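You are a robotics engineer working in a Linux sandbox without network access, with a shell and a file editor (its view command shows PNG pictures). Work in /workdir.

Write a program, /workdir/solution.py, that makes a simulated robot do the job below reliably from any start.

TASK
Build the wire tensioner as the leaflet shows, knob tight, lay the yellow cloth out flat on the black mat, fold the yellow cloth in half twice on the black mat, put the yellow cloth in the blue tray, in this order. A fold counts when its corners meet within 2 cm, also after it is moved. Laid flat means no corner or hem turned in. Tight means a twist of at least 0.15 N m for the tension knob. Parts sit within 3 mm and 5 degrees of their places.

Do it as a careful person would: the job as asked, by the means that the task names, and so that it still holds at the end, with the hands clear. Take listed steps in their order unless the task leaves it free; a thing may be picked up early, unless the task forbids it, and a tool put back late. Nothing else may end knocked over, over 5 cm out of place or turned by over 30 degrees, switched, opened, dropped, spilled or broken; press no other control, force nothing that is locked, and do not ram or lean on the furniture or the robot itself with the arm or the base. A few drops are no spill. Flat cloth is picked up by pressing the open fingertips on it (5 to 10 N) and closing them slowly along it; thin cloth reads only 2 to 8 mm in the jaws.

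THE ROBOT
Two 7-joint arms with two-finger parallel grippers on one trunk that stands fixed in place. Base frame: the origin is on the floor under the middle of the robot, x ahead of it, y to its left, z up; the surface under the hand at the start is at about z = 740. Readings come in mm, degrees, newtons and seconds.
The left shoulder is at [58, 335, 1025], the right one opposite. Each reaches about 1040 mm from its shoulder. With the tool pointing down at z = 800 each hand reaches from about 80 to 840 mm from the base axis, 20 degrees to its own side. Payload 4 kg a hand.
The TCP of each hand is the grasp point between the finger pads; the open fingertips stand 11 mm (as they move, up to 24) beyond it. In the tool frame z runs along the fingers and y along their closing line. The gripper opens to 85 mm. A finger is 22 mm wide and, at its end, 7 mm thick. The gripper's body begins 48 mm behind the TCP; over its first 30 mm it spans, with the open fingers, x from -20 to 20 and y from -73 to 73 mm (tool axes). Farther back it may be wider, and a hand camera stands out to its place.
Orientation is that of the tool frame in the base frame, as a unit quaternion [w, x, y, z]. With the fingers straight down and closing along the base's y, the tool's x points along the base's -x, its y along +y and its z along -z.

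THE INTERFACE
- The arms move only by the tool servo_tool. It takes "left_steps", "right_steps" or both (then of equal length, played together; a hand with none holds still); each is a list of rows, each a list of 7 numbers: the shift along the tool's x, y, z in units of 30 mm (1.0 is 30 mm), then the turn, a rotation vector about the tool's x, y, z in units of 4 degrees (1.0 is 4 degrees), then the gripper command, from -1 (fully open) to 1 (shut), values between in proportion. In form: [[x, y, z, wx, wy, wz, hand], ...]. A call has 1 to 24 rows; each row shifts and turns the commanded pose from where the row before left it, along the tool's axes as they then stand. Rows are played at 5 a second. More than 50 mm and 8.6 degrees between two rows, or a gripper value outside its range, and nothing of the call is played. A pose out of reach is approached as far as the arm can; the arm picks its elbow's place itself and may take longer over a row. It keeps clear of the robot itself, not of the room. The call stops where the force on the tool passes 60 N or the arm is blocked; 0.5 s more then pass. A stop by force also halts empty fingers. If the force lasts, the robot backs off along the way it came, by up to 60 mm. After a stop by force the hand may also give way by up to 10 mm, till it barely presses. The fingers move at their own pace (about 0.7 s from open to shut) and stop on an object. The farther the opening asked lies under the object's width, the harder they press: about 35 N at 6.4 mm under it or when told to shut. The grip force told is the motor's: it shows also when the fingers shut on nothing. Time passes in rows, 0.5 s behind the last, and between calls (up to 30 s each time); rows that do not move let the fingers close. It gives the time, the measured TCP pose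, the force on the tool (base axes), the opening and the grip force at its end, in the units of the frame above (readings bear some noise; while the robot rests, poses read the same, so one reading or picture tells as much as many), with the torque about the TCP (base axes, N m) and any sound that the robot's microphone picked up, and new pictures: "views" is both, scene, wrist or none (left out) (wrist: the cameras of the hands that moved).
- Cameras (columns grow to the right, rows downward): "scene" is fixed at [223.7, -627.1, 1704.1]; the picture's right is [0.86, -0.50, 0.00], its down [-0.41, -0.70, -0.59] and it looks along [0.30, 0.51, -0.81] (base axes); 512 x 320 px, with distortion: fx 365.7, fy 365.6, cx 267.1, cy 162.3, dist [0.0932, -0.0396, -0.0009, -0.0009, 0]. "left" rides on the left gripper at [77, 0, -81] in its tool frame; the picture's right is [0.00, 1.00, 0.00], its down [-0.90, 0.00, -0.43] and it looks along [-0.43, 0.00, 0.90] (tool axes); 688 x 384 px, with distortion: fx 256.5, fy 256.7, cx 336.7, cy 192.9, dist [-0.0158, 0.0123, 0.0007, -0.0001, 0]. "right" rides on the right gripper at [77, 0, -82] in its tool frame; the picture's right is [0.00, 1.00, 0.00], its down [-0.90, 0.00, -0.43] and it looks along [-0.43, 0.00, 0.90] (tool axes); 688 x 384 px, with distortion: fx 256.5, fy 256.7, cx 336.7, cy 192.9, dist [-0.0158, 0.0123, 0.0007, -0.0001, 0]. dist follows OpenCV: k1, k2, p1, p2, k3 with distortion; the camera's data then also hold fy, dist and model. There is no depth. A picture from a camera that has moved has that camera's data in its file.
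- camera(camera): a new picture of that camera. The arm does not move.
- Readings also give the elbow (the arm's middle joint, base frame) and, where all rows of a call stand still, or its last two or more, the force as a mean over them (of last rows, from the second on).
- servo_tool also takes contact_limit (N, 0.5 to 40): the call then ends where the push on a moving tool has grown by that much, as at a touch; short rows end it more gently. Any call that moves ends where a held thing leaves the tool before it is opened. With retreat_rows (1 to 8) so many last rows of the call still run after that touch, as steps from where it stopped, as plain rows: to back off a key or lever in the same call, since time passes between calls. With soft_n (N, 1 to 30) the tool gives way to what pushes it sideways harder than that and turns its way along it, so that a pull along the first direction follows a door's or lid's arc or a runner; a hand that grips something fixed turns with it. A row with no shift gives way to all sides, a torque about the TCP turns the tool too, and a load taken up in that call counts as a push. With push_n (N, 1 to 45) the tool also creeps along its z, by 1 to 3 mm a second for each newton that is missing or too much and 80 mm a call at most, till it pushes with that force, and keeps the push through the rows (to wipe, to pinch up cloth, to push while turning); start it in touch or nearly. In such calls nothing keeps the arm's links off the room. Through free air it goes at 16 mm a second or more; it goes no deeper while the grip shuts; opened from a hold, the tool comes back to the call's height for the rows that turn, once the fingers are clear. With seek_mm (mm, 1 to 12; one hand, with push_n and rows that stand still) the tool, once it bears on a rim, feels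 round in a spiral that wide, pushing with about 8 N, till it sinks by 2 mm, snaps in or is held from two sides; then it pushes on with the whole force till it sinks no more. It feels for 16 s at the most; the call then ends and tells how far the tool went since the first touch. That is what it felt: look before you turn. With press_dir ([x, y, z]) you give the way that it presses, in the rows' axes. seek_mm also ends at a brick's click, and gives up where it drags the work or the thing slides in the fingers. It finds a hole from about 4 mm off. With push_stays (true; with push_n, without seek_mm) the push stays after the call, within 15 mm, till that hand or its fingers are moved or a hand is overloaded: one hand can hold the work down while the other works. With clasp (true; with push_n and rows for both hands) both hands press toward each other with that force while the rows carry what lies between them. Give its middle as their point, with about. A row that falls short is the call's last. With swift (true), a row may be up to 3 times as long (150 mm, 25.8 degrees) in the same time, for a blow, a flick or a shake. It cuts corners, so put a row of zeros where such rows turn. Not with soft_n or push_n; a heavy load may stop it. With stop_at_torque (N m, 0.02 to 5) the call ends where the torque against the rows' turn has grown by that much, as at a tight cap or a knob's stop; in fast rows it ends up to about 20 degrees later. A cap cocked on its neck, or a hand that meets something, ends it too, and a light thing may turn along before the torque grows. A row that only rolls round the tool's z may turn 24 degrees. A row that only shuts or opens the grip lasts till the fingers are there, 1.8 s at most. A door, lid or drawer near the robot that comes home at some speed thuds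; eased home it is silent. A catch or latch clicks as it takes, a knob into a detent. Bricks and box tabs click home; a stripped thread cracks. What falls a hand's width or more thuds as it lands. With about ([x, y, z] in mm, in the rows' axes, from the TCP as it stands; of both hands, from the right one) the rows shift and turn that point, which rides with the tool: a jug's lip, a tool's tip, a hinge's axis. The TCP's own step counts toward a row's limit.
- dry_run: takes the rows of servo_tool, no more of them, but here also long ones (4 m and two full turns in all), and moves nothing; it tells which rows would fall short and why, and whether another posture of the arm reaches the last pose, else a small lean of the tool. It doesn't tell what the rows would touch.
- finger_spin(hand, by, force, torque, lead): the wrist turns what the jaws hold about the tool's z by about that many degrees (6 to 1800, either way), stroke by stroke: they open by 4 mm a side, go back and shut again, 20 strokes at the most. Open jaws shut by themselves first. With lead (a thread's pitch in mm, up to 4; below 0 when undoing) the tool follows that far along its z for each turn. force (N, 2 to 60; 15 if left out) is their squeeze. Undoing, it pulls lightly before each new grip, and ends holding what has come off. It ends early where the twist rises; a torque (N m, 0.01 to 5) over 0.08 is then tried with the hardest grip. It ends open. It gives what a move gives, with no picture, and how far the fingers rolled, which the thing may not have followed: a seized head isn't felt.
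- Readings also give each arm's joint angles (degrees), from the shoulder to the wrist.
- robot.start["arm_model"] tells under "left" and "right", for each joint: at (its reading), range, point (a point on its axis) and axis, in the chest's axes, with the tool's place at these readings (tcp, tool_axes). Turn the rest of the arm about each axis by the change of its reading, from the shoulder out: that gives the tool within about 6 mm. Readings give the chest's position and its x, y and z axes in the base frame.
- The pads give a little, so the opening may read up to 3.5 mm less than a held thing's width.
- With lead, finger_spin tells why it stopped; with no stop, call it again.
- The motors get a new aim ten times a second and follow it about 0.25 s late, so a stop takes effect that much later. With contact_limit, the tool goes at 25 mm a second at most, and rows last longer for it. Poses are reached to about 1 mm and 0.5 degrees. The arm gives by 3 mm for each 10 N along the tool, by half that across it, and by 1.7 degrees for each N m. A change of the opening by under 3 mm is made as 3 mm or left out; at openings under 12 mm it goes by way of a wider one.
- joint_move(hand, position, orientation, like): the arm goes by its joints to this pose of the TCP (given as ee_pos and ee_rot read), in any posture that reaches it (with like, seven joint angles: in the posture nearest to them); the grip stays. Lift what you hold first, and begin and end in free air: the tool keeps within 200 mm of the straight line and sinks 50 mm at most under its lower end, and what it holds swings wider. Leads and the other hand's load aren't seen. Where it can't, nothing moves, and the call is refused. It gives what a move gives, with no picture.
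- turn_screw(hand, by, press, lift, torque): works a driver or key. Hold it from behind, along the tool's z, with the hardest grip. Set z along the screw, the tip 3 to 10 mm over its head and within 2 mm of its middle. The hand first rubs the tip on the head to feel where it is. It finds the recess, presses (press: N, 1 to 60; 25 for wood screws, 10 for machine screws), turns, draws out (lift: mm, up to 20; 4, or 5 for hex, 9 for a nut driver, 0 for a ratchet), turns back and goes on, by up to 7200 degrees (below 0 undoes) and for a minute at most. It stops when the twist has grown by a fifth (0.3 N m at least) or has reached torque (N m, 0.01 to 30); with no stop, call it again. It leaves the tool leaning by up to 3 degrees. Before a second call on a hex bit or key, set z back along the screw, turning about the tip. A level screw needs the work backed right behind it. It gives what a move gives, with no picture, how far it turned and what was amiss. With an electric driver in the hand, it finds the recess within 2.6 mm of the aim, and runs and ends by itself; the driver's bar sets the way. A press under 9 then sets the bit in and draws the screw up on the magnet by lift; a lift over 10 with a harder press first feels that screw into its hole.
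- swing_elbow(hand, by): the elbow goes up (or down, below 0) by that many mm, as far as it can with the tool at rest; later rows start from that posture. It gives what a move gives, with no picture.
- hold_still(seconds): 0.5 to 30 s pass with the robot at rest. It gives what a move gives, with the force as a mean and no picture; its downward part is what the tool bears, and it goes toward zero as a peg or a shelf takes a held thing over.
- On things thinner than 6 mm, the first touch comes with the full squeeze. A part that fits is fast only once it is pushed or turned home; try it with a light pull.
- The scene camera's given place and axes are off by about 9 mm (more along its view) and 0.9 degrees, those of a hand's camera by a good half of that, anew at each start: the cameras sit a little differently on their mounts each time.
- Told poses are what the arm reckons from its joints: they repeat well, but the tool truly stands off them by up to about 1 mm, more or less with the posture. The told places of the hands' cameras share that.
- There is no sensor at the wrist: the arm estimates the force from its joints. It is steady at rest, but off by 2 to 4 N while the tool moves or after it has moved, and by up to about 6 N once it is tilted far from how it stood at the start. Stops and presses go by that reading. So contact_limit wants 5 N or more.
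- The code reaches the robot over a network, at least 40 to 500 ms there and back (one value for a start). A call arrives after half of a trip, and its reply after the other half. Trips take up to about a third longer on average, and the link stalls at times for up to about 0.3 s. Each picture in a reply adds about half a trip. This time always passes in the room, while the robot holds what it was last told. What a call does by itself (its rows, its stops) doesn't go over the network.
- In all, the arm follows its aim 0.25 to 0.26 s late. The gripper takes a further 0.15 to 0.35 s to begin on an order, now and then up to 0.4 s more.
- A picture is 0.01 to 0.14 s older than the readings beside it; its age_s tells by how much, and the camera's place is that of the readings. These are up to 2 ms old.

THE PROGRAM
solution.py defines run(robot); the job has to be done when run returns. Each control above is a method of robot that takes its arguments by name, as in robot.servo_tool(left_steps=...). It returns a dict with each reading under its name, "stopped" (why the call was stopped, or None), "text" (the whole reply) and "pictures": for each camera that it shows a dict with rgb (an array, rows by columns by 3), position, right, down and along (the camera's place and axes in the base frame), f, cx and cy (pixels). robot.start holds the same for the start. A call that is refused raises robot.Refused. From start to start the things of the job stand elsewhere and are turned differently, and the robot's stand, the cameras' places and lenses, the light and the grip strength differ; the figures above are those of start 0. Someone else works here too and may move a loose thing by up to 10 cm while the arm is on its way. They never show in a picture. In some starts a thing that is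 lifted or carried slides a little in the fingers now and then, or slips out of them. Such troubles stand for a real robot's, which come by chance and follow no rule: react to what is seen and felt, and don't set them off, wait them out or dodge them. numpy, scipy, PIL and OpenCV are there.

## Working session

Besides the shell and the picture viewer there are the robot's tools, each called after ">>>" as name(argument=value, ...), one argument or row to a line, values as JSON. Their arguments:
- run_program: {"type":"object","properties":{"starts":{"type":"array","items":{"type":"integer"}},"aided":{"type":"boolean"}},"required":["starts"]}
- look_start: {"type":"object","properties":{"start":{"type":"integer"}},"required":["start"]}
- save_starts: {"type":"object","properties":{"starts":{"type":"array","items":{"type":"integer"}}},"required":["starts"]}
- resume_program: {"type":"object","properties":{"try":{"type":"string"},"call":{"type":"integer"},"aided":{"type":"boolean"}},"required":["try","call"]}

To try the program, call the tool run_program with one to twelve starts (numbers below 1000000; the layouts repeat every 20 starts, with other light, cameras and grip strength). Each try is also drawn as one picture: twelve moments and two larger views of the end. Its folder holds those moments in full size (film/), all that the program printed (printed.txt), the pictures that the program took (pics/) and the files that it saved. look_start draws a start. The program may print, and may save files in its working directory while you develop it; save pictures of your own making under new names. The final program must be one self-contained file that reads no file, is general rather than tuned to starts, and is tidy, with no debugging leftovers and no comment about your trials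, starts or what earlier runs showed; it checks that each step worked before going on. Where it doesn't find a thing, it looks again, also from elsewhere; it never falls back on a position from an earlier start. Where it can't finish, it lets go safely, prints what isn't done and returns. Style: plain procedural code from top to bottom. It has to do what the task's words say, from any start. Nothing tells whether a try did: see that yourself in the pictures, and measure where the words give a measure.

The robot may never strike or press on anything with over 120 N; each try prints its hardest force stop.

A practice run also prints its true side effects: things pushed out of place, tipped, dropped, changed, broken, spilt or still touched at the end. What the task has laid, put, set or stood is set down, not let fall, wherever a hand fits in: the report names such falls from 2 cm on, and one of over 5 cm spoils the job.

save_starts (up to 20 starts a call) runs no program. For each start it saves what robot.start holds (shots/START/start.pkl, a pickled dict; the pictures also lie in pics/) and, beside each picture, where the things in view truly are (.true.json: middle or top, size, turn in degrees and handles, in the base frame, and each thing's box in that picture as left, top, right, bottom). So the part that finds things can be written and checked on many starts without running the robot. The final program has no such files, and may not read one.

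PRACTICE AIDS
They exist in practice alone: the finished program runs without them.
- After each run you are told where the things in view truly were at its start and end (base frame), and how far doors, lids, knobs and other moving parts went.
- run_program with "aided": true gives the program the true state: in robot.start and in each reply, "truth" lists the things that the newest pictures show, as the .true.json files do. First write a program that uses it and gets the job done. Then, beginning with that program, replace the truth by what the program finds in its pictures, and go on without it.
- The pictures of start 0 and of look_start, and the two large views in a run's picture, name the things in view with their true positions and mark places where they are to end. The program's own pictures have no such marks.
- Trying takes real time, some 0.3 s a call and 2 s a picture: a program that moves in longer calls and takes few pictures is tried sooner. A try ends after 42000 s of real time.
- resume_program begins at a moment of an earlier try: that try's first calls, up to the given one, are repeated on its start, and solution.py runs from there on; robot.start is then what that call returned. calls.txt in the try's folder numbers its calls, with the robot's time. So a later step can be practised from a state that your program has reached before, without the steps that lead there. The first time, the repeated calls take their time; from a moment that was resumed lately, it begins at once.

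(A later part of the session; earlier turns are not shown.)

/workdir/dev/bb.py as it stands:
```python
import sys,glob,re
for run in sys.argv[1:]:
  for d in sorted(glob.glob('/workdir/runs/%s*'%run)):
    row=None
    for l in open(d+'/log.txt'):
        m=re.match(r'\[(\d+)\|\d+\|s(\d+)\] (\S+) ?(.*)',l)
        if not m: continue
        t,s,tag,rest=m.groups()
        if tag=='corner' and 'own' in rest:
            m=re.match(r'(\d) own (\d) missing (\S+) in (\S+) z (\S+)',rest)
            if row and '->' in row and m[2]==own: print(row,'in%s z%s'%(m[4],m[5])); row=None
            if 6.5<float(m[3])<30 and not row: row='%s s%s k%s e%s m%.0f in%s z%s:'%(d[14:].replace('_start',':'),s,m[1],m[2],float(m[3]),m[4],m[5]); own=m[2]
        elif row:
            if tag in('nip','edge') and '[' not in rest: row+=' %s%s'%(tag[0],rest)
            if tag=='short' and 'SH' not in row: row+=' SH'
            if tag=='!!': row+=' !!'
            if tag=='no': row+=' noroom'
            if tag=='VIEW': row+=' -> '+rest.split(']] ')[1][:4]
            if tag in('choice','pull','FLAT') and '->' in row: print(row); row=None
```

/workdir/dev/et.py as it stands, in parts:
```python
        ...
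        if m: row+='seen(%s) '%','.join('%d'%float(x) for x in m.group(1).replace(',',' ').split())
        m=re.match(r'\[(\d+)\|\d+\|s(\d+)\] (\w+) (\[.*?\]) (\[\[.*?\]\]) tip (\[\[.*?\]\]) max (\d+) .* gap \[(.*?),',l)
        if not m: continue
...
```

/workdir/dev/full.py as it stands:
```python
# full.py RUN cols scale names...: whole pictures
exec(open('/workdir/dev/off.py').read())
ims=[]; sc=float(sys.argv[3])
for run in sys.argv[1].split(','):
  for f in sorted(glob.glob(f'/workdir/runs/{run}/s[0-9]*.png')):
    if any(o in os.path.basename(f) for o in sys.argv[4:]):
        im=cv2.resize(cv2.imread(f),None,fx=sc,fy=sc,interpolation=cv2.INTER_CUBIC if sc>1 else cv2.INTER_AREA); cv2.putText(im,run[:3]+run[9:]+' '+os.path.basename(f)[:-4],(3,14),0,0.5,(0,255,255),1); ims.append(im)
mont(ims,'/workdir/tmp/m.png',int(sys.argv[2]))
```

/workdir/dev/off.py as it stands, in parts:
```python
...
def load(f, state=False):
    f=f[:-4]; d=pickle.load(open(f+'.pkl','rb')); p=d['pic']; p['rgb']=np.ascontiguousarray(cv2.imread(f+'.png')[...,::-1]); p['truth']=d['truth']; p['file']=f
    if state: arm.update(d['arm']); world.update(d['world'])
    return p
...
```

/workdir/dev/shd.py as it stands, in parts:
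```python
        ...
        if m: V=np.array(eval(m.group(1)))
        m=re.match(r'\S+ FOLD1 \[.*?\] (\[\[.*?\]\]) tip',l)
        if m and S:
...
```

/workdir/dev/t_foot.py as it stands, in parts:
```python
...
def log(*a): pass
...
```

```bash
cd /workdir/dev; python3 bb.py 104 105 106 | cut -c1-120; cat bs.sh lq.sh lg.sh; grep -n "^def " p1_core.py p2_survey.py | sed 's/.*def //' | tr '\n' ' '
```

```text
104:90 s147 k2 e3 m10 in27 z0: n2.0 -> 0.99 in13 z0
104:90 s176 k0 e3 m7 in11 z0: n2.0 -> 0.98 in10 z0
104:90 s188 k1 e3 m14 in6 z8: n1.3 -> 0.97
104:91 s145 k0 e1 m14 in14 z0: n0.0 e2.3 n1.7 -> 0.95
104:92 s131 k1 e3 m13 in18 z1: n2.0 -> 0.96 in20 z0
104:92 s137 k1 e3 m21 in20 z0: n0.0 e2.9 n3.2 -> 0.59
104:92 s145 k2 e3 m14 in-2 z6: n2.0 -> 0.99
104:93 s78 k0 e1 m14 in42 z1: n3.6 e2.9 n3.6 -> 0.58
104:94 s85 k0 e1 m10 in13 z0: n0.0 e2.4 n1.2 -> 0.94
104:94 s139 k0 e1 m9 in32 z0: n2.4 e2.4 n1.6 -> 0.93
104:94 s148 k0 e1 m13 in28 z0: n0.0 !! e2.0 n2.0 -> 0.97
104:95 s94 k3 e3 m22 in17 z0: n1.9 SH -> 0.99 in22 z0
104:95 s100 k3 e3 m23 in22 z0: n0.0 e3.1 n2.4 -> 1.0  in-1 z0
104:95 s107 k3 e3 m22 in-1 z0: n1.9 SH -> 1.0 
104:95 s118 k0 e3 m9 in-1 z10: n1.7 SH -> 1.0  in1 z0
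104:95 s181 k0 e3 m29 in11 z26: n1.9 -> 0.99
104:96 s74 k2 e1 m12 in10 z6: n2.5 e2.8 n2.5 -> 1.0 
104:96 s83 k2 e1 m14 in10 z6: n4.0 e2.8 n1.9 -> 0.65
104:96 s94 k3 e1 m14 in10 z10: n3.7 e2.8 n3.1 -> 0.64
104:96 s104 k0 e1 m15 in11 z5: n3.7 e2.8 n5.3 -> 0.65
104:96 s113 k1 e3 m10 in-1 z1: n0.0 e2.8 n2.8 n1.9 SH -> 0.99
104:96 s123 k3 e1 m10 in10 z7: n3.7 e3.1 n2.8 -> 1.0  in12 z4
104:96 s130 k3 e1 m15 in12 z4: n1.9 -> 0.98
104:96 s138 k3 e1 m12 in10 z5: n1.9 SH -> 0.95 in12 z7
104:97 s80 k2 e3 m14 in13 z0: n0.0 e2.0 n0.0 -> 0.92 in55 z14
104:97 s87 k2 e3 m14 in55 z14: n1.6 -> 0.94 in53 z16
104:97 s93 k2 e3 m10 in53 z16: n1.2 -> 0.96
104:97 s102 k1 e3 m20 in12 z0: n0.0 e2.8 n1.6 -> 0.99 in-0 z0
104:97 s109 k1 e3 m13 in-0 z0: n2.0 -> 1.0  in11 z0
104:97 s115 k1 e3 m15 in11 z0: n0.0 e2.8 n2.4 -> 0.77
104:97 s124 k1 e3 m16 in9 z0: n0.0 e2.4 n1.6 n0.0 e0.4 -> 0.89 in-0 z0
104:97 s134 k0 e2 m14 in-2 z12: n2.4 e2.8 n0.0 -> 0.79
104:97 s200 k2 e1 m14 in29 z0: n0.8 !! -> 0.93 in29 z0
104:97 s213 k1 e1 m27 in27 z0: n2.0 -> 0.95 in16 z0
104:97 s219 k1 e1 m24 in16 z0: n0.0 e3.6 n0.0 n0.0 e2.0 n1.2 -> 0.84
104:97 s232 k3 e1 m12 in2 z12: n1.2 SH -> 0.94
105:102 s83 k2 e3 m10 in27 z0: n2.3 e2.8 n2.1 -> 1.0 
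105:104 s136 k0 e1 m12 in2 z13: n1.7 -> 0.98
105:106 s74 k2 e3 m12 in27 z0: n2.9 !! e3.2 !! n3.2 -> 0.64
105:106 s115 k2 e3 m13 in3 z15: n1.4 -> 0.97
105:107 s142 k2 e3 m7 in15 z0: n2.1 e2.3 n2.1 -> 1.0  in3 z0
105:107 s149 k2 e3 m15 in3 z0: n0.0 e2.3 n2.1 -> 1.0  in1 z0
105:107 s156 k2 e3 m14 in1 z0: n1.6 -> 1.0 
105:107 s165 k1 e3 m13 in12 z0: n2.1 e2.9 n2.9 -> 0.74
105:108 s86 k0 e1 m14 in12 z0: n0.0 e2.4 n1.6 -> 0.73
105:109 s74 k2 e3 m26 in25 z0: n1.9 -> 0.98 in18 z0
105:109 s80 k2 e3 m14 in18 z0: n0.0 e3.2 n1.9 -> 0.63
105:109 s90 k1 e3 m18 in15 z0: n0.0 e3.5 n3.5 -> 0.99 in14 z0
105:109 s97 k1 e3 m15 in14 z0: n0.8 -> 0.98
105:109 s104 k2 e3 m16 in18 z0: n0.8 -> 0.95
105:109 s114 k3 e3 m18 in19 z0: n1.3 -> 0.91
105:109 s131 k0 e3 m26 in39 z0: n0.0 e2.9 n4.0 -> 0.59
105:109 s142 k1 e3 m17 in18 z0: n2.4 e2.9 n3.5 -> 0.52
105:111 s79 k2 e1 m10 in10 z5: n3.9 e2.7 n3.9 -> 1.0  in9 z3
105:111 s86 k2 e1 m15 in9 z3: n3.9 e3.3 n2.7 -> 1.0 
105:111 s95 k2 e1 m13 in11 z4: noroom -> 1.0 
105:111 s105 k2 e1 m14 in10 z4: n3.3 e2.4 n3.3 -> 0.82
105:111 s116 k3 e1 m15 in10 z4: n2.1 e2.7 n1.5 -> 0.98 in11 z2
105:111 s123 k3 e1 m15 in11 z2: n2.1 e2.7 n5.1 -> 1.0  in11 z2
105:111 s130 k3 e1 m15 in11 z2: n3.9 e2.4 n4.5 -> 1.0 
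105:111 s140 k0 e1 m14 in12 z4: n2.1 e2.7 n3.6 -> 1.0  in10 z8
105:111 s147 k0 e1 m17 in10 z8: n3.6 e2.7 n1.5 -> 0.99 in12 z1
105:111 s154 k0 e1 m14 in12 z1: n3.3 e2.7 n1.5 -> 1.0 
#!/bin/bash
# bs.sh RUN: batch summary
for d in /workdir/runs/$1*; do echo "== $(basename $d)"; grep -E "\] (BUILT|FLAT|FOLD1|FOLD2|TRAY|FAIL|TROUBLE|DONE|SET ASIDE|nip|no dip|dip stopped|no slide|MET|shear)" $d/log.txt | sed 's/tip \[\[[^]]*\], \[[^]]*\]\] //; s/open .*//' | cut -c1-130; done
#!/bin/bash
for r in "$@"; do for d in /workdir/runs/$r*; do echo "== $(basename $d)"; /workdir/dev/lg.sh $(basename $d) 260 | grep -v -E "tray \{|\] V " | sed 's/^\[[0-9]*|[0-9]*|/[/; s/open [0-9.]* //' | cut -c1-190; done; done
#!/bin/bash
sed 's/np.float64//g; s/np.True_/T/g; s/array//g; s/\(\.[0-9][0-9]\)[0-9]*/\1/g; s/the force on the tool changed.*got/TOUCH/; s/  */ /g' /workdir/runs/$1/log.txt | cut -c1-${2:-400}
unit(v): heading(angle): bearing(v): wrap(angle, period=360.0): distance(a, b): pose_at(xy, z, yaw, lean=(0.0, 0.0)): lean_toward(direction, angle): axes_of(pose): pose_from(position, axes, near_yaw): tip_reach(gap): grip_for(gap): middle_yaw(hand, xy): wrist_yaws(hand, xy, yaw, period=180.0): reaches(hand, pose, nearest=WRIST_NEAREST): tip_pose(hand, xy, height, yaw, level=False, lean=(0.0, 0.0)): note(reply): row_between(a, b, grip): plan(paths, step): follow(paths, step=40.0, **options): miss(hand, pose): move(paths, step=40.0, within=4.0): go(hand, *path, **options): lower(hand, pose, step, limit): at_height(hand, z): travel(hand, pose, height, **options): cross_over(poses, height, **options): set_jaws(gaps, rows=1, **options): hold(hand, rows, **options): roll(hand, angle, step, **options): rest(seconds=0.5): park_pose(hand): reset_posture(hand): contorted(hand): park(hand): feel_surface(hand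, xy): shoot(hand): note_cameras(reply): camera_frame(picture, mount=None): project(picture, points, mount=None): rays(picture, pixels, mount=None): on_level(picture, pixels, z, mount=None): with_z(points, z): sample(image, pixels): clear_of_fingers(picture): top_view(picture, centre, half, z, scale=1.0): viewing_pose(xy, height, yaw, back=0.0): blur(image, sigma): disc_kernel(radius): opened(mask, radius): closed(mask, radius): largest(mask): rectangle_of(mask, origin, scale): within_rectangle(points, rectangle): find_mat(pictures): matching_spots(pictures, mount): vertex(three): fit_mount(pictures): look_for_mat(hand): calibrate(hand): survey(): 
```

```bash
cd /workdir/dev; cat zk.py; ls ../runs/105_start111/*.png | sed -n '76,100p' | xargs -n1 basename | tr '\n' ' '; ls ../runs/106_start111/*.png 2>/dev/null | wc -l; python3 zk.py 30 5 4 105_start111:1:79,83,86,90 104_start96:1:74,78,83,87
```

```text
# zk.py RUN_startN corner half zoom cols a-b|names : crops round one true corner
exec(open('/workdir/dev/off.py').read())
ims=[]; H=int(sys.argv[1]); Z=float(sys.argv[2])
for spec in sys.argv[4:]:
  run,k,nums=spec.split(':')
  for n in nums.split(','):
    f=glob.glob(f'/workdir/runs/{run}/s%03d*.png'%int(n))[0]; p=load(f,True)
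    if 'yellow cloth' not in p['truth']: continue
    c=np.array(p['truth']['yellow cloth'][0]['own_corners'])[int(k)]; q=project(p,c); m=np.clip(q,0,(687,383))
    im=bgr(cv2.resize(cv2.getRectSubPix(p['rgb'],(2*H,2*H),tuple(map(float,m))),None,fx=Z,fy=Z,interpolation=cv2.INTER_CUBIC))
    cv2.circle(im,tuple(int(v) for v in (q-m+H)*Z),2,(255,0,255),-1)
    cv2.putText(im,f.split('runs/')[1].replace('_start',' ')[:-4],(3,14),0,0.45,(0,255,255),1); ims.append(im)
mont(ims,'/workdir/tmp/m.png',int(sys.argv[3]))
s075_l_look_at_mat.png s076_r_look_at_mat.png s077_l_look_at_mat.png s078_r_look_at_mat.png s079_l_ears_of.png s080_r_ears_of.png s081_l_ears_of.png s082_r_ears_of.png s083_l_edge.png s084_l_look_at_mat.png s085_r_look_at_mat.png s086_l_ears_of.png s087_r_ears_of.png s088_l_ears_of.png s089_r_ears_of.png s090_l_edge.png s091_l_look_at_mat.png s092_r_look_at_mat.png s093_l_look_at_mat.png s094_r_look_at_mat.png s095_l_ears_of.png s096_r_ears_of.png s097_l_ears_of.png s098_r_ears_of.png s099_l_look_at_mat.png 0
```

View /workdir/tmp/m.png

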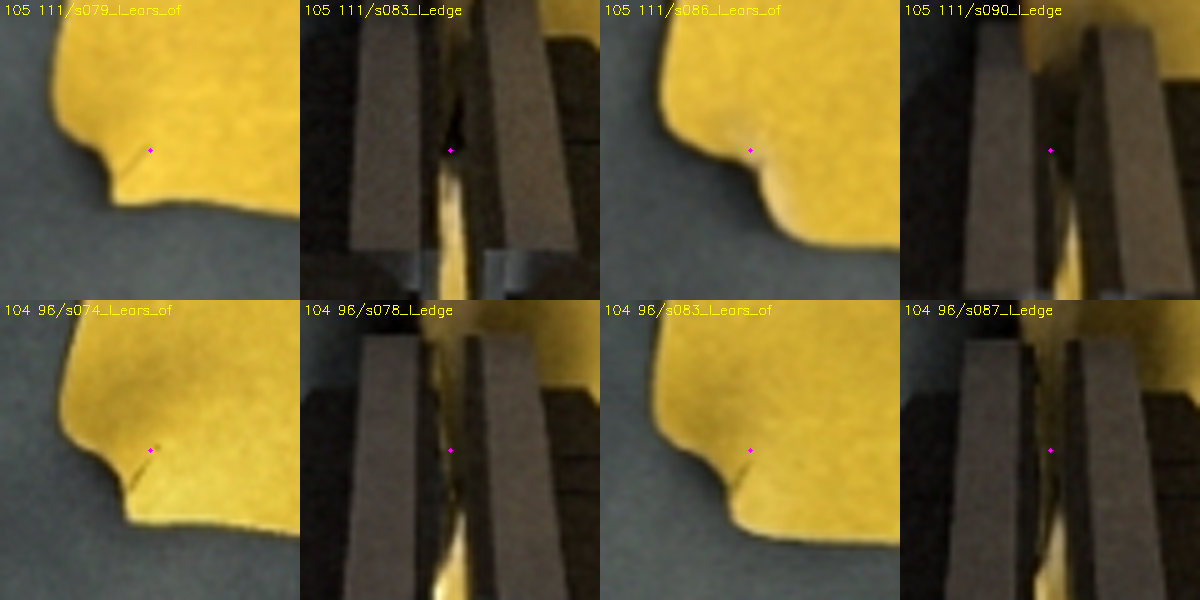

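```bash
cd /workdir/dev; cat > at.py <<'EOF'
# at.py RUNS: one line per fold attempt
import sys,glob,re
for run in sys.argv[1:]:
  for d in sorted(glob.glob('/workdir/runs/%s*'%run)):
    row=None
    for l in open(d+'/log.txt'):
        l=l.replace('np.float64','').replace('array','')
        m=re.match(r'\[(\d+)\|\d+\|s(\d+)\] (\S+) ?(.*)',l)
        if not m: continue
        t,s,tag,rest=m.groups()
        if tag=='FLAT':
            if row: print(row)
            row='%s s%s'%(d[14:].replace('_start',':'),s)
        elif row:
            mx=re.search(r'max (\d+)',rest); off=re.search(r'\] (\[\[.*?\]\]) tip',rest)
            if tag=='FAIL': row+=' FAIL:'+rest
            elif tag=='FOLD1' and off: o=eval(off[1]); row+=' F1%s'%str((o[0][0],o[0][1],o[1][0]-o[2][0],o[1][1]-o[2][1])).replace(' ','')
            elif tag in('FOLD2','TRAY') and mx: row+=' %s=%s%s'%(tag[0]+tag[-1],mx[1],off[1].replace(' ',''))
            elif tag[:3]=='PAT': row+=' '+tag
            elif tag=='MET': m=re.match(r'(\d+) seen (\S+) with bottom (\S+)',rest); row+=' MET%s/%.0f'%(m[1],float(m[3]))
            elif tag[:6]=='behind' and float(tag[6:])>0.4: row+=' BEHIND'
            elif tag=='!!' and 'left the tool' in rest and 'choice' not in row: row+=' slip'
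            elif tag=='DONE': print(row,'DONE' if rest=='[]' else ''); row=None
            elif tag=='choice': print(row); row=None
EOF
python3 at.py 104 105 | cut -c1-230
```

```text
Traceback (most recent call last):
  File "/workdir/dev/at.py", line 20, in <module>
    elif tag=='MET': m=re.match(r'(\d+) seen (\S+) with bottom (\S+)',rest); row+=' MET%s/%.0f'%(m[1],float(m[3]))
                                                                                                 ~^^^
TypeError: 'NoneType' object is not subscriptable
```

```bash
cd /workdir/dev; sed -i "s|elif tag=='MET': m=re.match(r'(\\\\d+) seen (\\\\S+) with bottom (\\\\S+)',rest); row+=' MET%s/%.0f'%(m\[1\],float(m\[3\]))|elif tag=='MET': m=re.match(r'(\\\\d+) seen (\\\\S+) with bottom (\\\\S+)',rest); row+=' MET%s/%.0f'%(m[1],float(m[3])) if m else ''|" at.py; python3 at.py 104 105 | cut -c1-230
```

```text
104:87 s78 F1(1,-2,2,-1) F2=14[[-1,-4,1],[-8,7,3],[-6,-3,5]] TY=20[[-1,-4,3],[1,15,-4],[0,13,-2]]
104:87 s137 F1(5,9,3,4) F2=11[[4,9,1],[3,3,3],[0,1,8]] TY=15[[5,0,2],[7,-5,3],[0,-9,12]] 
104:89 s88 slip F1(1,-3,0,-2) F2=18[[-1,-2,2],[-5,15,0],[-6,5,5]] TY=139[[-5,3,2],[33,135,0],[32,123,1]]
104:89 s144 F1(-6,-31,0,-16) F2=19[[-2,-10,0],[4,3,12],[-9,2,7]] TY=23[[-3,-2,-1],[11,5,-1],[-1,20,5]] 
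104:90 s88 F1(5,7,4,4) F2=13[[5,6,2],[5,10,2],[1,12,3]] TY=96[[77,-57,0],[83,-48,0],[80,-51,2]] slip
104:90 s198 F1(6,3,1,7) F2=13[[5,2,2],[4,-10,3],[6,-11,5]] TY=16[[4,-1,2],[4,-8,2],[2,-15,4]] 
104:91 s83 F1(4,10,6,3) F2=17[[5,10,1],[7,15,3],[4,8,5]] TY=61[[53,-17,0],[60,-14,2],[55,-19,3]] slip
104:91 s156 
104:92 s96 F1(2,-6,-3,0) F2=29[[0,-4,2],[-1,12,0],[-6,-8,21]]
104:92 s164 F1(4,-6,1,-3) F2=16[[4,-6,3],[-2,9,4],[-6,-5,10]] TY=22[[-2,-4,1],[3,18,-3],[-6,12,10]] 
104:93 s97 F1(0,1,4,-1) F2=30[[-1,1,9],[-3,12,4],[-6,-9,26]]
104:93 s134 F1(8,8,3,5) F2=14[[7,6,1],[6,3,3],[6,5,11]] TY=11[[6,-2,2],[6,4,2],[2,3,10]] 
104:94 s96 F1(1,-4,4,0) F2=52[[-1,-3,2],[-1,13,4],[-8,-30,32]]
104:94 s159 F1(1,1,5,0) F2=16[[2,0,1],[-5,-7,5],[-8,-8,9]] TY=21[[4,1,0],[-2,1,15],[-9,-2,16]] 
104:95 s124 F1(-1,-2,0,-2) F2=58[[-2,0,3],[-2,-29,45],[-9,-35,45]]
104:97 s145 F1(-3,-6,-5,1) F2=23[[-4,-4,-1],[-15,1,17],[-7,1,2]] TY=30[[-4,0,0],[-8,11,10],[3,29,-2]]
104:97 s241 F1(0,0,6,0) F2=17[[1,0,2],[-1,-12,2],[-5,-14,9]] TY=14[[3,-1,2],[-1,-8,2],[-7,-11,6]] 
104:98 s83 F1(1,0,2,3) F2=21[[1,0,4],[4,-3,5],[11,-8,16]] TY=16[[0,-1,2],[7,2,3],[13,-9,3]] slip
104:98 s137 F1(4,9,4,7) F2=18[[4,8,5],[-12,1,6],[-11,1,9]] TY=19[[5,6,5],[-11,1,6],[-12,-2,9]] 
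104:99 s90 F1(2,9,5,-1) F2=10[[3,8,1],[1,10,2],[1,7,4]] TY=14[[8,4,1],[8,11,0],[6,10,2]] slip
104:99 s147 F1(1,1,1,2) F2=14[[1,-1,2],[0,-7,3],[-5,-9,10]] TY=16[[-3,-5,4],[2,7,-6],[-3,0,4]] 
105:100 s82 F1(2,1,-1,4) F2=27[[1,1,2],[-13,17,0],[11,6,3]] MET27/12 TY=71[[2,3,1],[-40,-40,-3],[8,12,-3]] PAT41 PAT42 MET71/39 slip
105:100 s157 F1(0,2,9,6) F2=20[[2,0,1],[1,17,5],[-6,18,6]] PAT21 MET22/24
105:100 s210 F1(9,4,10,7) F2=11[[8,6,3],[1,6,5],[3,3,5]] MET11/8 TY=10[[7,1,5],[4,6,7],[0,6,8]] MET10/11 DONE
105:101 s86 F1(1,9,26,15) F2=13[[2,9,6],[-6,6,6],[-3,5,11]] MET13/11 TY=10[[2,4,5],[-7,5,5],[-4,2,8]] MET10/8 DONE
105:102 s101 slip F1(0,-3,4,2) F2=20[[-1,-2,2],[-9,-7,11],[-10,-5,17]] PAT22 MET12/13 TY=13[[3,1,0],[-5,-8,6],[-5,-3,9]] MET13/12 DONE
105:104 s122
105:104 s144 F1(2,-5,1,-4) F2=19[[0,-5,1],[-7,12,7],[-4,-3,15]]
105:104 s183 F1(1,8,-2,8) F2=18[[6,7,4],[3,-10,2],[5,-11,3]] MET18/21 
105:107 s86 F1(-2,-4,3,-3) F2=24[[-4,-5,2],[-11,17,0],[-12,-1,4]]
105:107 s182 F1(1,-4,5,-2) F2=19[[0,-3,1],[-7,9,1],[-18,0,5]] MET19/20
105:108 s97 F1(7,12,5,2) F2=17[[8,11,2],[0,17,-1],[0,16,6]] MET17/14 TY=22[[5,5,4],[1,22,-1],[-2,17,3]] MET22/22 slip
105:110 s96 F1(1,2,3,2) F2=10[[1,-1,1],[-4,3,3],[-8,-4,5]] MET10/12 TY=9[[-2,-3,2],[-3,5,4],[-7,1,5]] MET9/10 DONE
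```

```bash
cd /workdir/dev; for s in 81 106 102 93 86 97; do echo == $s; ./lg.sh 107_start$s 170 | sed -n '/BUILT/,/VIEW/p' | tail -n +2; done; cat > tb.py <<'EOF'
import sys,glob,pickle,numpy as np
for run in sys.argv[1:]:
  for d in sorted(glob.glob('/workdir/runs/%s*'%run)):
    row=[]; last={}
    for f in sorted(glob.glob(d+'/s*.pkl')):
        T=pickle.load(open(f,'rb'))['truth']
        for n in('white tub','blue tray','tensioner foot'):
            if n in T:
                t=T[n][0]; p=np.array(t['middle'][:2])
                if n in last and np.linalg.norm(p-last[n])>4: row.append('%s:%s%s'%(f.split('/')[-1][:4],n.split()[1],(p-last[n]).round().astype(int).tolist()))
                if n not in last or np.linalg.norm(p-last[n])>4: last[n]=p
    if row: print(d[14:],*row)
EOF
python3 tb.py 076 101 103 104 105 107 | cut -c1-250
```

```text
== 81
[85|75|s20] pinched [('left', 0.0, ([567., 392., 770., 135., -0., -0.]))]
[103|120|s22] pinched [('left', 1.6, ([584., 419., 772., 126., 0., -0.]))]
[107|130|s22] !! stopped in row 14 (left hand): the held thing left the tool; the commanded pose is now the measured one
[125|161|s24] pinched [('left', 0.0, ([537., 311., 766., 140., -1., -0.]))]
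[144|203|s26] pinched [('left', 1.9, ([558., 337., 766., 146., -0., -0.]))]
[156|233|s28] VIEW [[497, 198, 743], [416, 69, 743], [402, -145, 743], [589, 74, 743]] 0.49 776.0 [85.1, 85.1]
== 106
[105|86|s20] pinched [('left', 4.0, ([678., 426., 771., 129., -0., -0.]))]
[106|90|s20] !! stopped in row 4 (left hand): the held thing left the tool; the commanded pose is now the measured one
[127|123|s22] pinched [('left', 2.2, ([683., 435., 772., 124., -0., -0.]))]
[130|131|s22] !! stopped in row 9 (left hand): the held thing left the tool; the commanded pose is now the measured one
[149|157|s24] pinched [('left', 0.0, ([662., 414., 774., 126., 0., 0.]))]
[170|202|s26] pinched [('left', 2.2, ([680., 428., 770., 125., -0., -0.]))]
[185|249|s28] VIEW [[511, 200, 743], [525, 18, 743], [586, 25, 743], [719, 77, 745]] 0.43 785.0 [85.3, 85.3]
== 102
[96|82|s20] pinched [('left', 1.6, ([702., 337., 771., 145., 0., -1.]))]
[98|87|s20] !! stopped in row 3 (left hand): the held thing left the tool; the commanded pose is now the measured one
[98|87|s20] short [(([564., -88., 775., 163., -29., 9.]), ([692., 328., 818., 145., -0., -0.]), ([-14., 60., -35., 59., 32., 69., 17.]))] 
[110|96|s22] VIEW [[750, 453, 781], [634, 443, 745], [659, 303, 763], [782, 306, 745]] 0.24 789.0 [85.1, 85.1]
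== 93
[96|80|s20] pinched [('left', 2.9, ([702., 365., 771., 146., -0., -0.]))]
[98|84|s20] !! stopped in row 4 (left hand): the held thing left the tool; the commanded pose is now the measured one
[98|84|s20] short [(([470., -38., 775., 151., -26., 15.]), ([689., 352., 821., 146., 0., 0.]), ([-14., 59., -28., 59., 26., 68., 22.]))] 
[110|92|s22] VIEW [[747, 483, 781], [632, 470, 745], [665, 321, 762], [786, 339, 745]] 0.24 791.0 [85.1, 85.1]
== 86
[98|81|s20] pinched [('left', 0.7, ([678., 427., 771., 130., -0., -0.]))]
[100|85|s20] !! stopped in row 3 (left hand): the held thing left the tool; the commanded pose is now the measured one
[118|118|s22] pinched [('left', 6.4, ([685., 438., 771., 123., -0., -1.]))]
[134|157|s24] VIEW [[728, 216, 743], [454, 150, 743], [559, -96, 753], [655, 101, 743]] 0.59 779.0 [85.1, 85.1]
== 97
[83|76|s20] pinched [('left', 0.8, ([609., 294., 771., 135., -0., -1.]))]
[84|79|s20] !! stopped in row 3 (left hand): the held thing left the tool; the commanded pose is now the measured one
[101|111|s22] pinched [('left', 8.4, ([614., 306., 774., 128., -0., -0.]))]
[116|159|s24] VIEW [[528, 106, 743], [379, -10, 743], [423, -219, 759], [595, -32, 743]] 0.51 792.0 [85.2, 85.2]Traceback (most recent call last):
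  File "/workdir/dev/tb.py", line 9, in <module>
    t=T[n][0]; p=np.array(t['middle'][:2])
                          ~^^^^^^^^^^
KeyError: 'middle'
```

```bash
cd /workdir/dev; python3 - <<'EOF'
import pickle,glob
f=sorted(glob.glob('/workdir/runs/107_start81/s020*.pkl'))[0]
T=pickle.load(open(f,'rb'))['truth']
for k,v in T.items(): print(k,v[0])
EOF
sed -i "s/t\['middle'\]/[v for k,v in t.items() if 'middle' in k or 'cent' in k][0]/" tb.py; python3 tb.py 076 101 103 104 105 107 | cut -c1-250; python3 full.py 107_start81 3 0.6 s019 s020 s021 s022 s024 s026
```

```text
tensioner foot {'name': 'tensioner foot', 'centre': [402.0, -233.0, 791.0], 'size': [100.0, 80.0, 103.0], 'yaw': -157.0, 'tilt': 0, 'foot_top_z': [740.0, 843.0]}
pressure disc {'name': 'pressure disc', 'centre': [393.0, -350.0, 744.0], 'size': [38.0, 38.0, 8.0], 'yaw': 137.0, 'tilt': 0, 'foot_top_z': [740.0, 748.0]}
felt pad {'name': 'felt pad', 'centre': [288.0, -354.0, 745.0], 'size': [34.0, 34.0, 10.0], 'yaw': 46.0, 'tilt': 0, 'foot_top_z': [740.0, 750.0]}
buffer sleeve {'name': 'buffer sleeve', 'centre': [527.0, -237.0, 751.0], 'size': [22.0, 21.0, 22.0], 'yaw': 157.0, 'tilt': 0, 'foot_top_z': [740.0, 762.0]}
thrust collar {'name': 'thrust collar', 'centre': [288.0, -413.0, 744.0], 'size': [26.0, 26.0, 9.0], 'yaw': -134.0, 'tilt': 0, 'foot_top_z': [740.0, 749.0]}
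tension knob {'name': 'tension knob', 'centre': [431.0, -470.0, 748.0], 'size': [34.0, 32.0, 16.0], 'yaw': 67.0, 'tilt': 0, 'foot_top_z': [740.0, 756.0]}
yellow cloth {'name': 'yellow cloth', 'centre': [593.0, 425.0, 760.0], 'corners': [[657.0, 351.0, 746.0], [650.0, 506.0, 759.0], [523.0, 507.0, 745.0], [520.0, 352.0, 758.0]], 'top_z': 798.0, 'own_corners': [[636.0, 494.0, 781.0], [523.0, 507.0, 745.0], [524.0, 354.0, 776.0], [641.0, 344.0, 745.0]], 'lies_open': 0.24}
black mat {'name': 'black mat', 'top': [445.0, 50.0, 742.0], 'size': [440.0, 420.0], 'yaw': -90.0}
tray {'name': 'tray', 'top': [377.0, 417.0, 744.0], 'size': [214.0, 234.0], 'yaw': -89.0}
white tub {'name': 'white tub', 'centre': [592.0, 426.0, 760.0], 'size': [170.0, 150.0, 40.0], 'yaw': -90.0, 'tilt': 0, 'foot_top_z': [740.0, 780.0]}
blue tray {'name': 'blue tray', 'centre': [377.0, 417.0, 752.0], 'size': [220.0, 240.0, 25.0], 'yaw': -89.0, 'tilt': 0, 'foot_top_z': [740.0, 765.0]}
101_start79 s116:tray[-9, -15]
101_start81 s129:tray[6, 1]
101_start84 s121:tray[5, -5]
104_start87 s065:tub[-3, 3]
104_start90 s097:tray[3, 3] s204:tray[5, -2] s227:tray[-1, -6]
104_start93 s069:tub[-4, -4]
104_start97 s070:tub[-5, -5]
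105_start102 s019:foot[-32, -90]
105_start108 s141:tray[80, -392] s147:tray[10, 3] s153:tray[-202, 307]
105_start110 s109:tray[5, 1]
107_start106 s025:tub[-11, -7]
107_start81 s025:tub[5, 12] s027:tub[2, 13]
```

View /workdir/tmp/m.png

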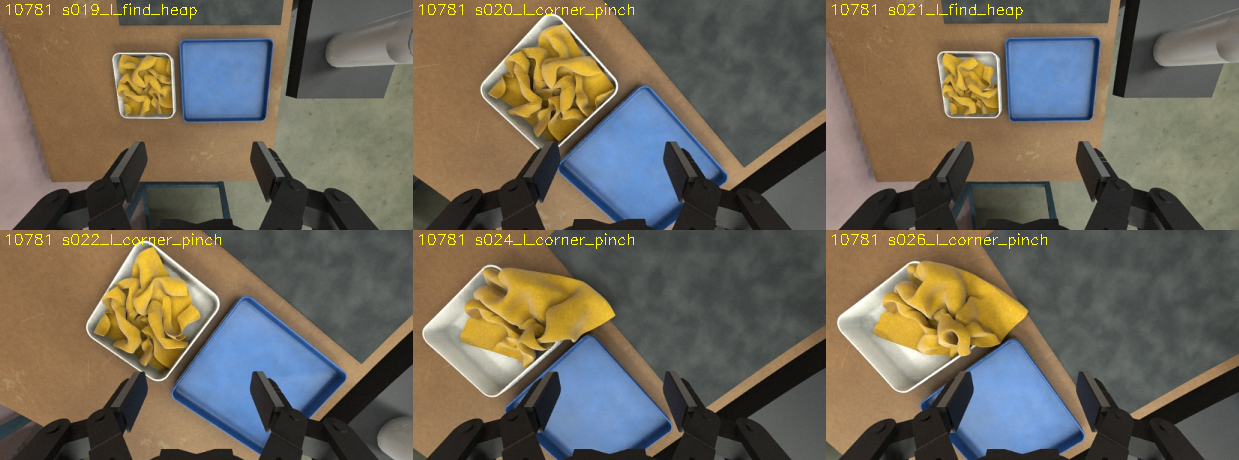

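```bash
cd /workdir/dev; tail -14 ../runs/107_start102/calls.txt | cut -c1-330; sed -n '/^def note/,/^def hold/p' p1_core.py; grep -n "def room_for_hand" -A22 p*.py | cut -d- -f3-; grep -n "def foot_obstacles" -A10 p*.py | cut -d- -f3-; grep -n "def rectangle_of" -A18 p*.py | cut -d- -f3-; grep -n "^world" p1_core.py
```

```text
44 82.6 s servo_tool
45 82.9 s camera
46 85.9 s servo_tool
47 86.2 s camera
48 89.3 s servo_tool
49 92.5 s servo_tool
50 96.4 s servo_tool
51 97.7 s servo_tool
52 103.5 s servo_tool
53 104.5 s servo_tool
54 106.3 s servo_tool
55 110.5 s servo_tool
56 110.9 s camera
57 111.4 s camera
def note(reply):
    """Keep the readings of a reply."""
    for hand in HANDS:
        if hand + "_ee_pos" in reply:
            state, position = arm[hand], reply[hand + "_ee_pos"]
            state["joints"] = np.array(reply[hand + "_joint angles"], float)
            wound = middle_yaw(hand, position) - SIDE[hand] * state["joints"][6]
            w, x, y, z = reply[hand + "_ee_rot"]
            state["pose"] = pose_from(position, Rotation.from_quat([x, y, z, w]).as_matrix(), wound)
            state["elbow"] = np.array(reply[hand + "_elbow"], float)
            state["gap"] = reply[hand + "_finger_gap"]
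            state["squeeze"] = reply[hand + "_gripper_force"]
            state["force"] = np.array(reply.get(hand + "_mean force", reply[hand + "_force"]), float)
            state["torque"] = np.array(reply[hand + "_ft_torque"], float)
    return reply


def row_between(a, b, grip):
    axes = axes_of(a)
    turn = Rotation.from_matrix(axes.T @ axes_of(b)).as_rotvec(degrees=True)
    return [float(v) for v in (*(axes.T @ (b[:3] - a[:3]) / 30), *(turn / 4), grip)]


def plan(paths, step):
    """Cut the hands' paths (equally many poses each) into equally many short steps."""
    tracks = {hand: [arm[hand]["pose"]] for hand in paths}
    for goals in zip(*paths.values()):
        moves = [np.asarray(goal, float) - tracks[hand][-1] for hand, goal in zip(paths, goals)]
        count = max(max(np.linalg.norm(m[:3]) / step, (abs(m[3]) + np.hypot(m[4], m[5])) / 8.3) for m in moves)
        count = max(1, int(np.ceil(count)))
        for hand, m in zip(paths, moves):
            start = tracks[hand][-1]
            tracks[hand] += [start + m * (k + 1) / count for k in range(count)]
    return tracks


def follow(paths, step=40.0, **options):
    """Move the hands along their paths together. Returns why the motion stopped, or None."""
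    tracks = plan(paths, step)
    count = len(next(iter(tracks.values()))) - 1
    for first in range(0, count, 24):
        last = min(first + 24, count)
        steps = {}
        for hand, track in tracks.items():
            steps[hand + "_steps"] = [row_between(track[k], track[k + 1], arm[hand]["grip"]) for k in range(first, last)]
        reply = note(bot.servo_tool(**steps, **options))
        if reply["stopped"]:
            return reply["stopped"]
        if last < count and any(miss(hand, track[last]) > 25 for hand, track in tracks.items()):
            return "fell short"
    return None


def miss(hand, pose):
    """How far the hand is from a pose, a degree counted as a millimetre."""
    return float(np.linalg.norm(arm[hand]["pose"] - pose))


def move(paths, step=40.0, within=4.0):
    """Move the hands through free air and make sure that they arrive. Returns whether they did."""
    ends = {hand: path[-1:] for hand, path in paths.items()}
    stopped = follow(paths, step)
    for _ in range(3):
        if stopped or all(miss(hand, ends[hand][0]) <= within for hand in paths):
            break
        stopped = follow(ends, step)
    return all(miss(hand, ends[hand][0]) <= max(within, 2.0) for hand in paths)


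def go(hand, *path, **options):
    return move({hand: path}, **options)


def lower(hand, pose, step, limit):
    """Move toward a pose till the hand bears on something, going on after stops that were no touch. Returns whether it does."""
    for _ in range(4):
        before = arm[hand]["pose"].copy()
        if not follow({hand: [pose]}, step, contact_limit=limit):
            return False
        if miss(hand, before) < 2.5 or miss(hand, pose) < 5:
            break
    return True


def at_height(hand, z):
    pose = arm[hand]["pose"].copy()
    pose[2] = z
    return pose


def travel(hand, pose, height, **options):
    """Rise to at least this height, cross over and come down to the pose."""
    path = [at_height(hand, height)] if arm[hand]["pose"][2] < height - 3 else []
    if pose[2] < height:
        path.append(pose_at(pose, height, pose[3], pose[4:]))
    return go(hand, *path, pose, **options)


def cross_over(poses, height, **options):
    """The same for several hands at once."""
    paths = {}
    for hand, pose in poses.items():
        paths[hand] = [at_height(hand, max(height, arm[hand]["pose"][2])), pose_at(pose, max(height, pose[2]), pose[3], pose[4:]), pose]
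    return move(paths, **options)


def set_jaws(gaps, rows=1, **options):
    """Bring the jaws to these openings, evenly over so many rows."""
    steps = {}
    for hand, gap in gaps.items():
        grips = np.linspace(arm[hand]["grip"], grip_for(gap), rows + 1)[1:]
        steps[hand + "_steps"] = [[0.0] * 6 + [float(g)] for g in grips]
        arm[hand]["grip"] = grip_for(gap)
    return note(bot.servo_tool(**steps, **options))


def hold(hand, rows, **options):
def note_cameras(reply):
    """Keep where each camera is meant to sit in its tool's frame."""
    for hand in HANDS:
        picture, pose = reply["pictures"][hand], arm[hand]["pose"]
        seen_axes = np.column_stack([picture["right"], picture["down"], picture["along"]])
        arm[hand]["camera"] = (axes_of(pose).T @ (picture["position"] - pose[:3]), axes_of(pose).T @ seen_axes)


def camera_frame(picture, mount=None):
    """The camera's place and its axes (as columns), corrected for how it sits on its mount."""
    mount = arm[picture["hand"]]["mount"] if mount is None else mount
    axes = np.column_stack([picture["right"], picture["down"], picture["along"]])
    return picture["position"] + axes @ mount[:3], axes @ Rotation.from_rotvec(mount[3:], degrees=True).as_matrix()


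def project(picture, points, mount=None):
    place, axes = camera_frame(picture, mount)
    seen = (np.asarray(points, float) - place) @ axes
    depth = np.maximum(seen[..., 2], 1.0)
    x, y = np.clip(seen[..., 0] / depth, -2, 2), np.clip(seen[..., 1] / depth, -2, 2)
    k1, k2, p1, p2, k3 = picture["dist"]
    r2 = x * x + y * y
    scale = 1 + r2 * (k1 + r2 * (k2 + r2 * k3))
    u = x * scale + 2 * p1 * x * y + p2 * (r2 + 2 * x * x)
    v = y * scale + p1 * (r2 + 2 * y * y) + 2 * p2 * x * y
    return np.stack([picture["f"] * u + picture["cx"], picture["fy"] * v + picture["cy"]], -1)


def rays(picture, pixels, mount=None):
    """The camera's place and the directions in which it sees these pixels."""
    place, axes = camera_frame(picture, mount)
    lens = np.array([[picture["f"], 0, picture["cx"]], [0, picture["fy"], picture["cy"]], [0, 0, 1]])
    flat = cv2.undistortPoints(np.asarray(pixels, float).reshape(-1, 1, 2), lens, np.asarray(picture["dist"], float))
    return place, np.column_stack([flat.reshape(-1, 2), np.ones(len(flat))]) @ axes.T


def on_level(picture, pixels, z, mount=None):
    place, directions = rays(picture, pixels, mount)
    return place + directions * ((z - place[2]) / directions[:, 2])[:, None]


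def with_z(points, z):
    points = np.asarray(points, float)
    return np.concatenate([points[..., :2], np.full(points.shape[:-1] + (1,), float(z))], -1)


def sample(image, pixels):
    pixels = np.asarray(pixels, np.float32)
    grid = pixels.reshape(-1, pixels.shape[-2], 2)
    values = cv2.remap(image, grid[..., 0], grid[..., 1], cv2.INTER_LINEAR)
    return values.reshape(pixels.shape[:-1] + image.shape[2:])


def clear_of_fingers(picture):
    """1 where the hand's own fingers do not hide the picture."""
    height, width = picture["rgb"].shape[:2]
    mask = np.ones((height, width), np.float32)
    half = picture["gap"] / 2
    for side in (-1, 1):
        outline = [(half * 1.85 - 24, 196 + half * 0.6), (half * 2.15 + 42, 196 + half * 0.6),
                   (half * 3.3 + 70, 255 + half * 1.1), (half * 3.0 + 240, 345 + half * 0.4),
                   (half * 3.0 + 240, height), (half * 1.85 - 24, height)]
        cv2.fillPoly(mask, [np.int32([(picture["cx"] + side * u, v) for u, v in outline])], 0)
    mask[-32:, 200:-200] = 0
    mask[[0, -1]] = 0
    mask[:, [0, -1]] = 0
    return mask


def top_view(picture, centre, half, z, scale=1.0):
    """The level z seen from straight above: rows run along x, columns along y, scale mm apart.

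    Returns the colours, where they are valid, and the place of the first pixel."""
    offsets = np.arange(-half, half + scale / 2, scale)
    grid = np.stack(np.meshgrid(centre[0] + offsets, centre[1] + offsets, indexing="ij"), -1)
    pixels = project(picture, with_z(grid, z))
    return sample(picture["rgb"].astype(np.float32), pixels), sample(clear_of_fingers(picture), pixels) > 0.99, grid[0, 0]


def viewing_pose(xy, height, yaw, back=0.0):
    """The pose that holds the camera this high straight over a place, the tool tipped back by so much."""
    pose = pose_at(xy, height, yaw, lean_toward(heading(yaw), -back))
    pose[:3] -= axes_of(pose) @ [CAMERA_OFFSET, 0, -81]
    return pose
p4_tensioner.py:40:def room_for_hand(xy, yaw, gap, low_things, tall_things):
    """The least distance from the fingers to low things, and from the hand's body and camera to tall ones."""
    room = 40.0
    shapes = [(low_things, (0, 0), (11, gap / 2 + 9)), (tall_things, (0, 0), (22, gap / 2 + 38)),
              (tall_things, (0, 0), (42, 42)), (tall_things, (-65, 0), (35, 25))]
    for things, middle, half_sides in shapes:
        for points, radius in things:
            if len(points):
                offsets = np.atleast_2d(points)[:, :2] - xy[:2]
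                local = np.column_stack([offsets @ heading(yaw), offsets @ heading(yaw + 90)]) - middle
                beyond = np.abs(local) - half_sides
                outside = np.linalg.norm(np.maximum(beyond, 0), axis=1) + np.minimum(beyond.max(1), 0)
                room = min(room, outside.min() - radius)
    return room


def plate_points():
    foot = world["foot"]
    along, across = heading(foot["yaw"]), heading(foot["yaw"] + 90)
    return [foot["middle"] + a * along + b * across for a in np.linspace(-50, 50, 7) for b in np.linspace(-40, 40, 6)]


def foot_obstacles():
p4_tensioner.py:62:def foot_obstacles():
    """The foot's plate, and its stud and the two places where its eyelet may stand."""
    middle, along = world["foot"]["middle"], heading(world["foot"]["yaw"])
    return [(plate_points(), 2)], [([middle], 8), ([middle + 42 * along, middle - 42 * along], 0)]


def picking_yaw(part, gap):
    """The yaw that leaves the most room round the hand at this part; of equally good ones, one that needs little turning."""
    low, tall = foot_obstacles()
    if on_plate(part["top"]):
        low = [([world["foot"]["middle"]], HUB_RADIUS)]
p2_survey.py:26:def rectangle_of(mask, origin, scale):
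    """The smallest rectangle round a mask of a top view: middle, sides, and the bearing of its first side (within 45)."""
    middle, sides, angle = cv2.minAreaRect(np.argwhere(mask).astype(np.float32))
    turned = wrap(angle, 90)
    if abs(wrap(angle - turned, 180)) > 45:
        sides = sides[::-1]
    return {"middle": origin + scale * np.array(middle), "sides": scale * (np.array(sides) + 1), "yaw": turned}


def within_rectangle(points, rectangle):
    """How deep the points lie inside a rectangle; below zero outside it."""
    offsets = np.asarray(points, float)[..., :2] - rectangle["middle"]
    along = np.stack([offsets @ heading(rectangle["yaw"]), offsets @ heading(rectangle["yaw"] + 90)], -1)
    return (rectangle["sides"] / 2 - np.abs(along)).min(-1)


def find_mat(pictures):
    """The big dark rectangle on the wooden top, or None."""
    votes = 0
21:world = {"table": 740.0, "mat_z": 742.0, "wood": np.array([130.0, 90.0, 55.0]), "parts": [], "foot": None,
```

```bash
cd /workdir/runs; grep -h -c "left the tool" 10[1-7]*/log.txt | paste -sd+ | bc; for f in 07[5-9]*/log.txt 10[1-7]*/log.txt; do grep -H -B1 -A3 "left the tool" $f | awk -v RS='--\n' '/left the tool[^\n]*\n[^\n]*short/' | sed 's/np.float64//g; s/array//g; s/\/log.txt//; s/; the commanded.*//; s/  */ /g' | cut -c1-170; done | head -70
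```

```text
076_start64-[132|124|s38] TROUBLE the felt pad could not be brought over the stud
076_start64:[136|127|s38] !! heard:thud stopped in row 11 (right hand): the held thing left the tool
076_start64-[136|127|s38] short [(([594., -20., 772., -47., 0., 0.]), ([412., 72., 899., -48., -0., 0.]), ([ 15., 69., -89., 78., 69., 94., 38.]))] 
076_start64-[146|133|s38] posture right [ -70.3 49.8 -113. 98.1 45.7 101.9 48.9] [ 380.5 -428.3 1060.4 -90. 0. 0.2]
076_start64-[150|136|s38] DONE ['build the tensioner', 'lay the cloth out flat', 'fold the cloth twice', 'put the cloth in the tray']

107_start102-[96|82|s20] pinched [('left', 1.6, ([702., 337., 771., 145., 0., -1.]))]
107_start102:[98|87|s20] !! stopped in row 3 (left hand): the held thing left the tool
107_start102-[98|87|s20] short [(([564., -88., 775., 163., -29., 9.]), ([692., 328., 818., 145., -0., -0.]), ([-14., 60., -35., 59., 32., 69., 17.]))] 
107_start102-[110|96|s22] VIEW [[750, 453, 781], [634, 443, 745], [659, 303, 763], [782, 306, 745]] 0.24 789.0 [85.1, 85.1]

107_start93-[96|80|s20] pinched [('left', 2.9, ([702., 365., 771., 146., -0., -0.]))]
107_start93:[98|84|s20] !! stopped in row 4 (left hand): the held thing left the tool
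107_start93-[98|84|s20] short [(([470., -38., 775., 151., -26., 15.]), ([689., 352., 821., 146., 0., 0.]), ([-14., 59., -28., 59., 26., 68., 22.]))] 
107_start93-[110|92|s22] VIEW [[747, 483, 781], [632, 470, 745], [665, 321, 762], [786, 339, 745]] 0.24 791.0 [85.1, 85.1]
bash: bc: command not found
```

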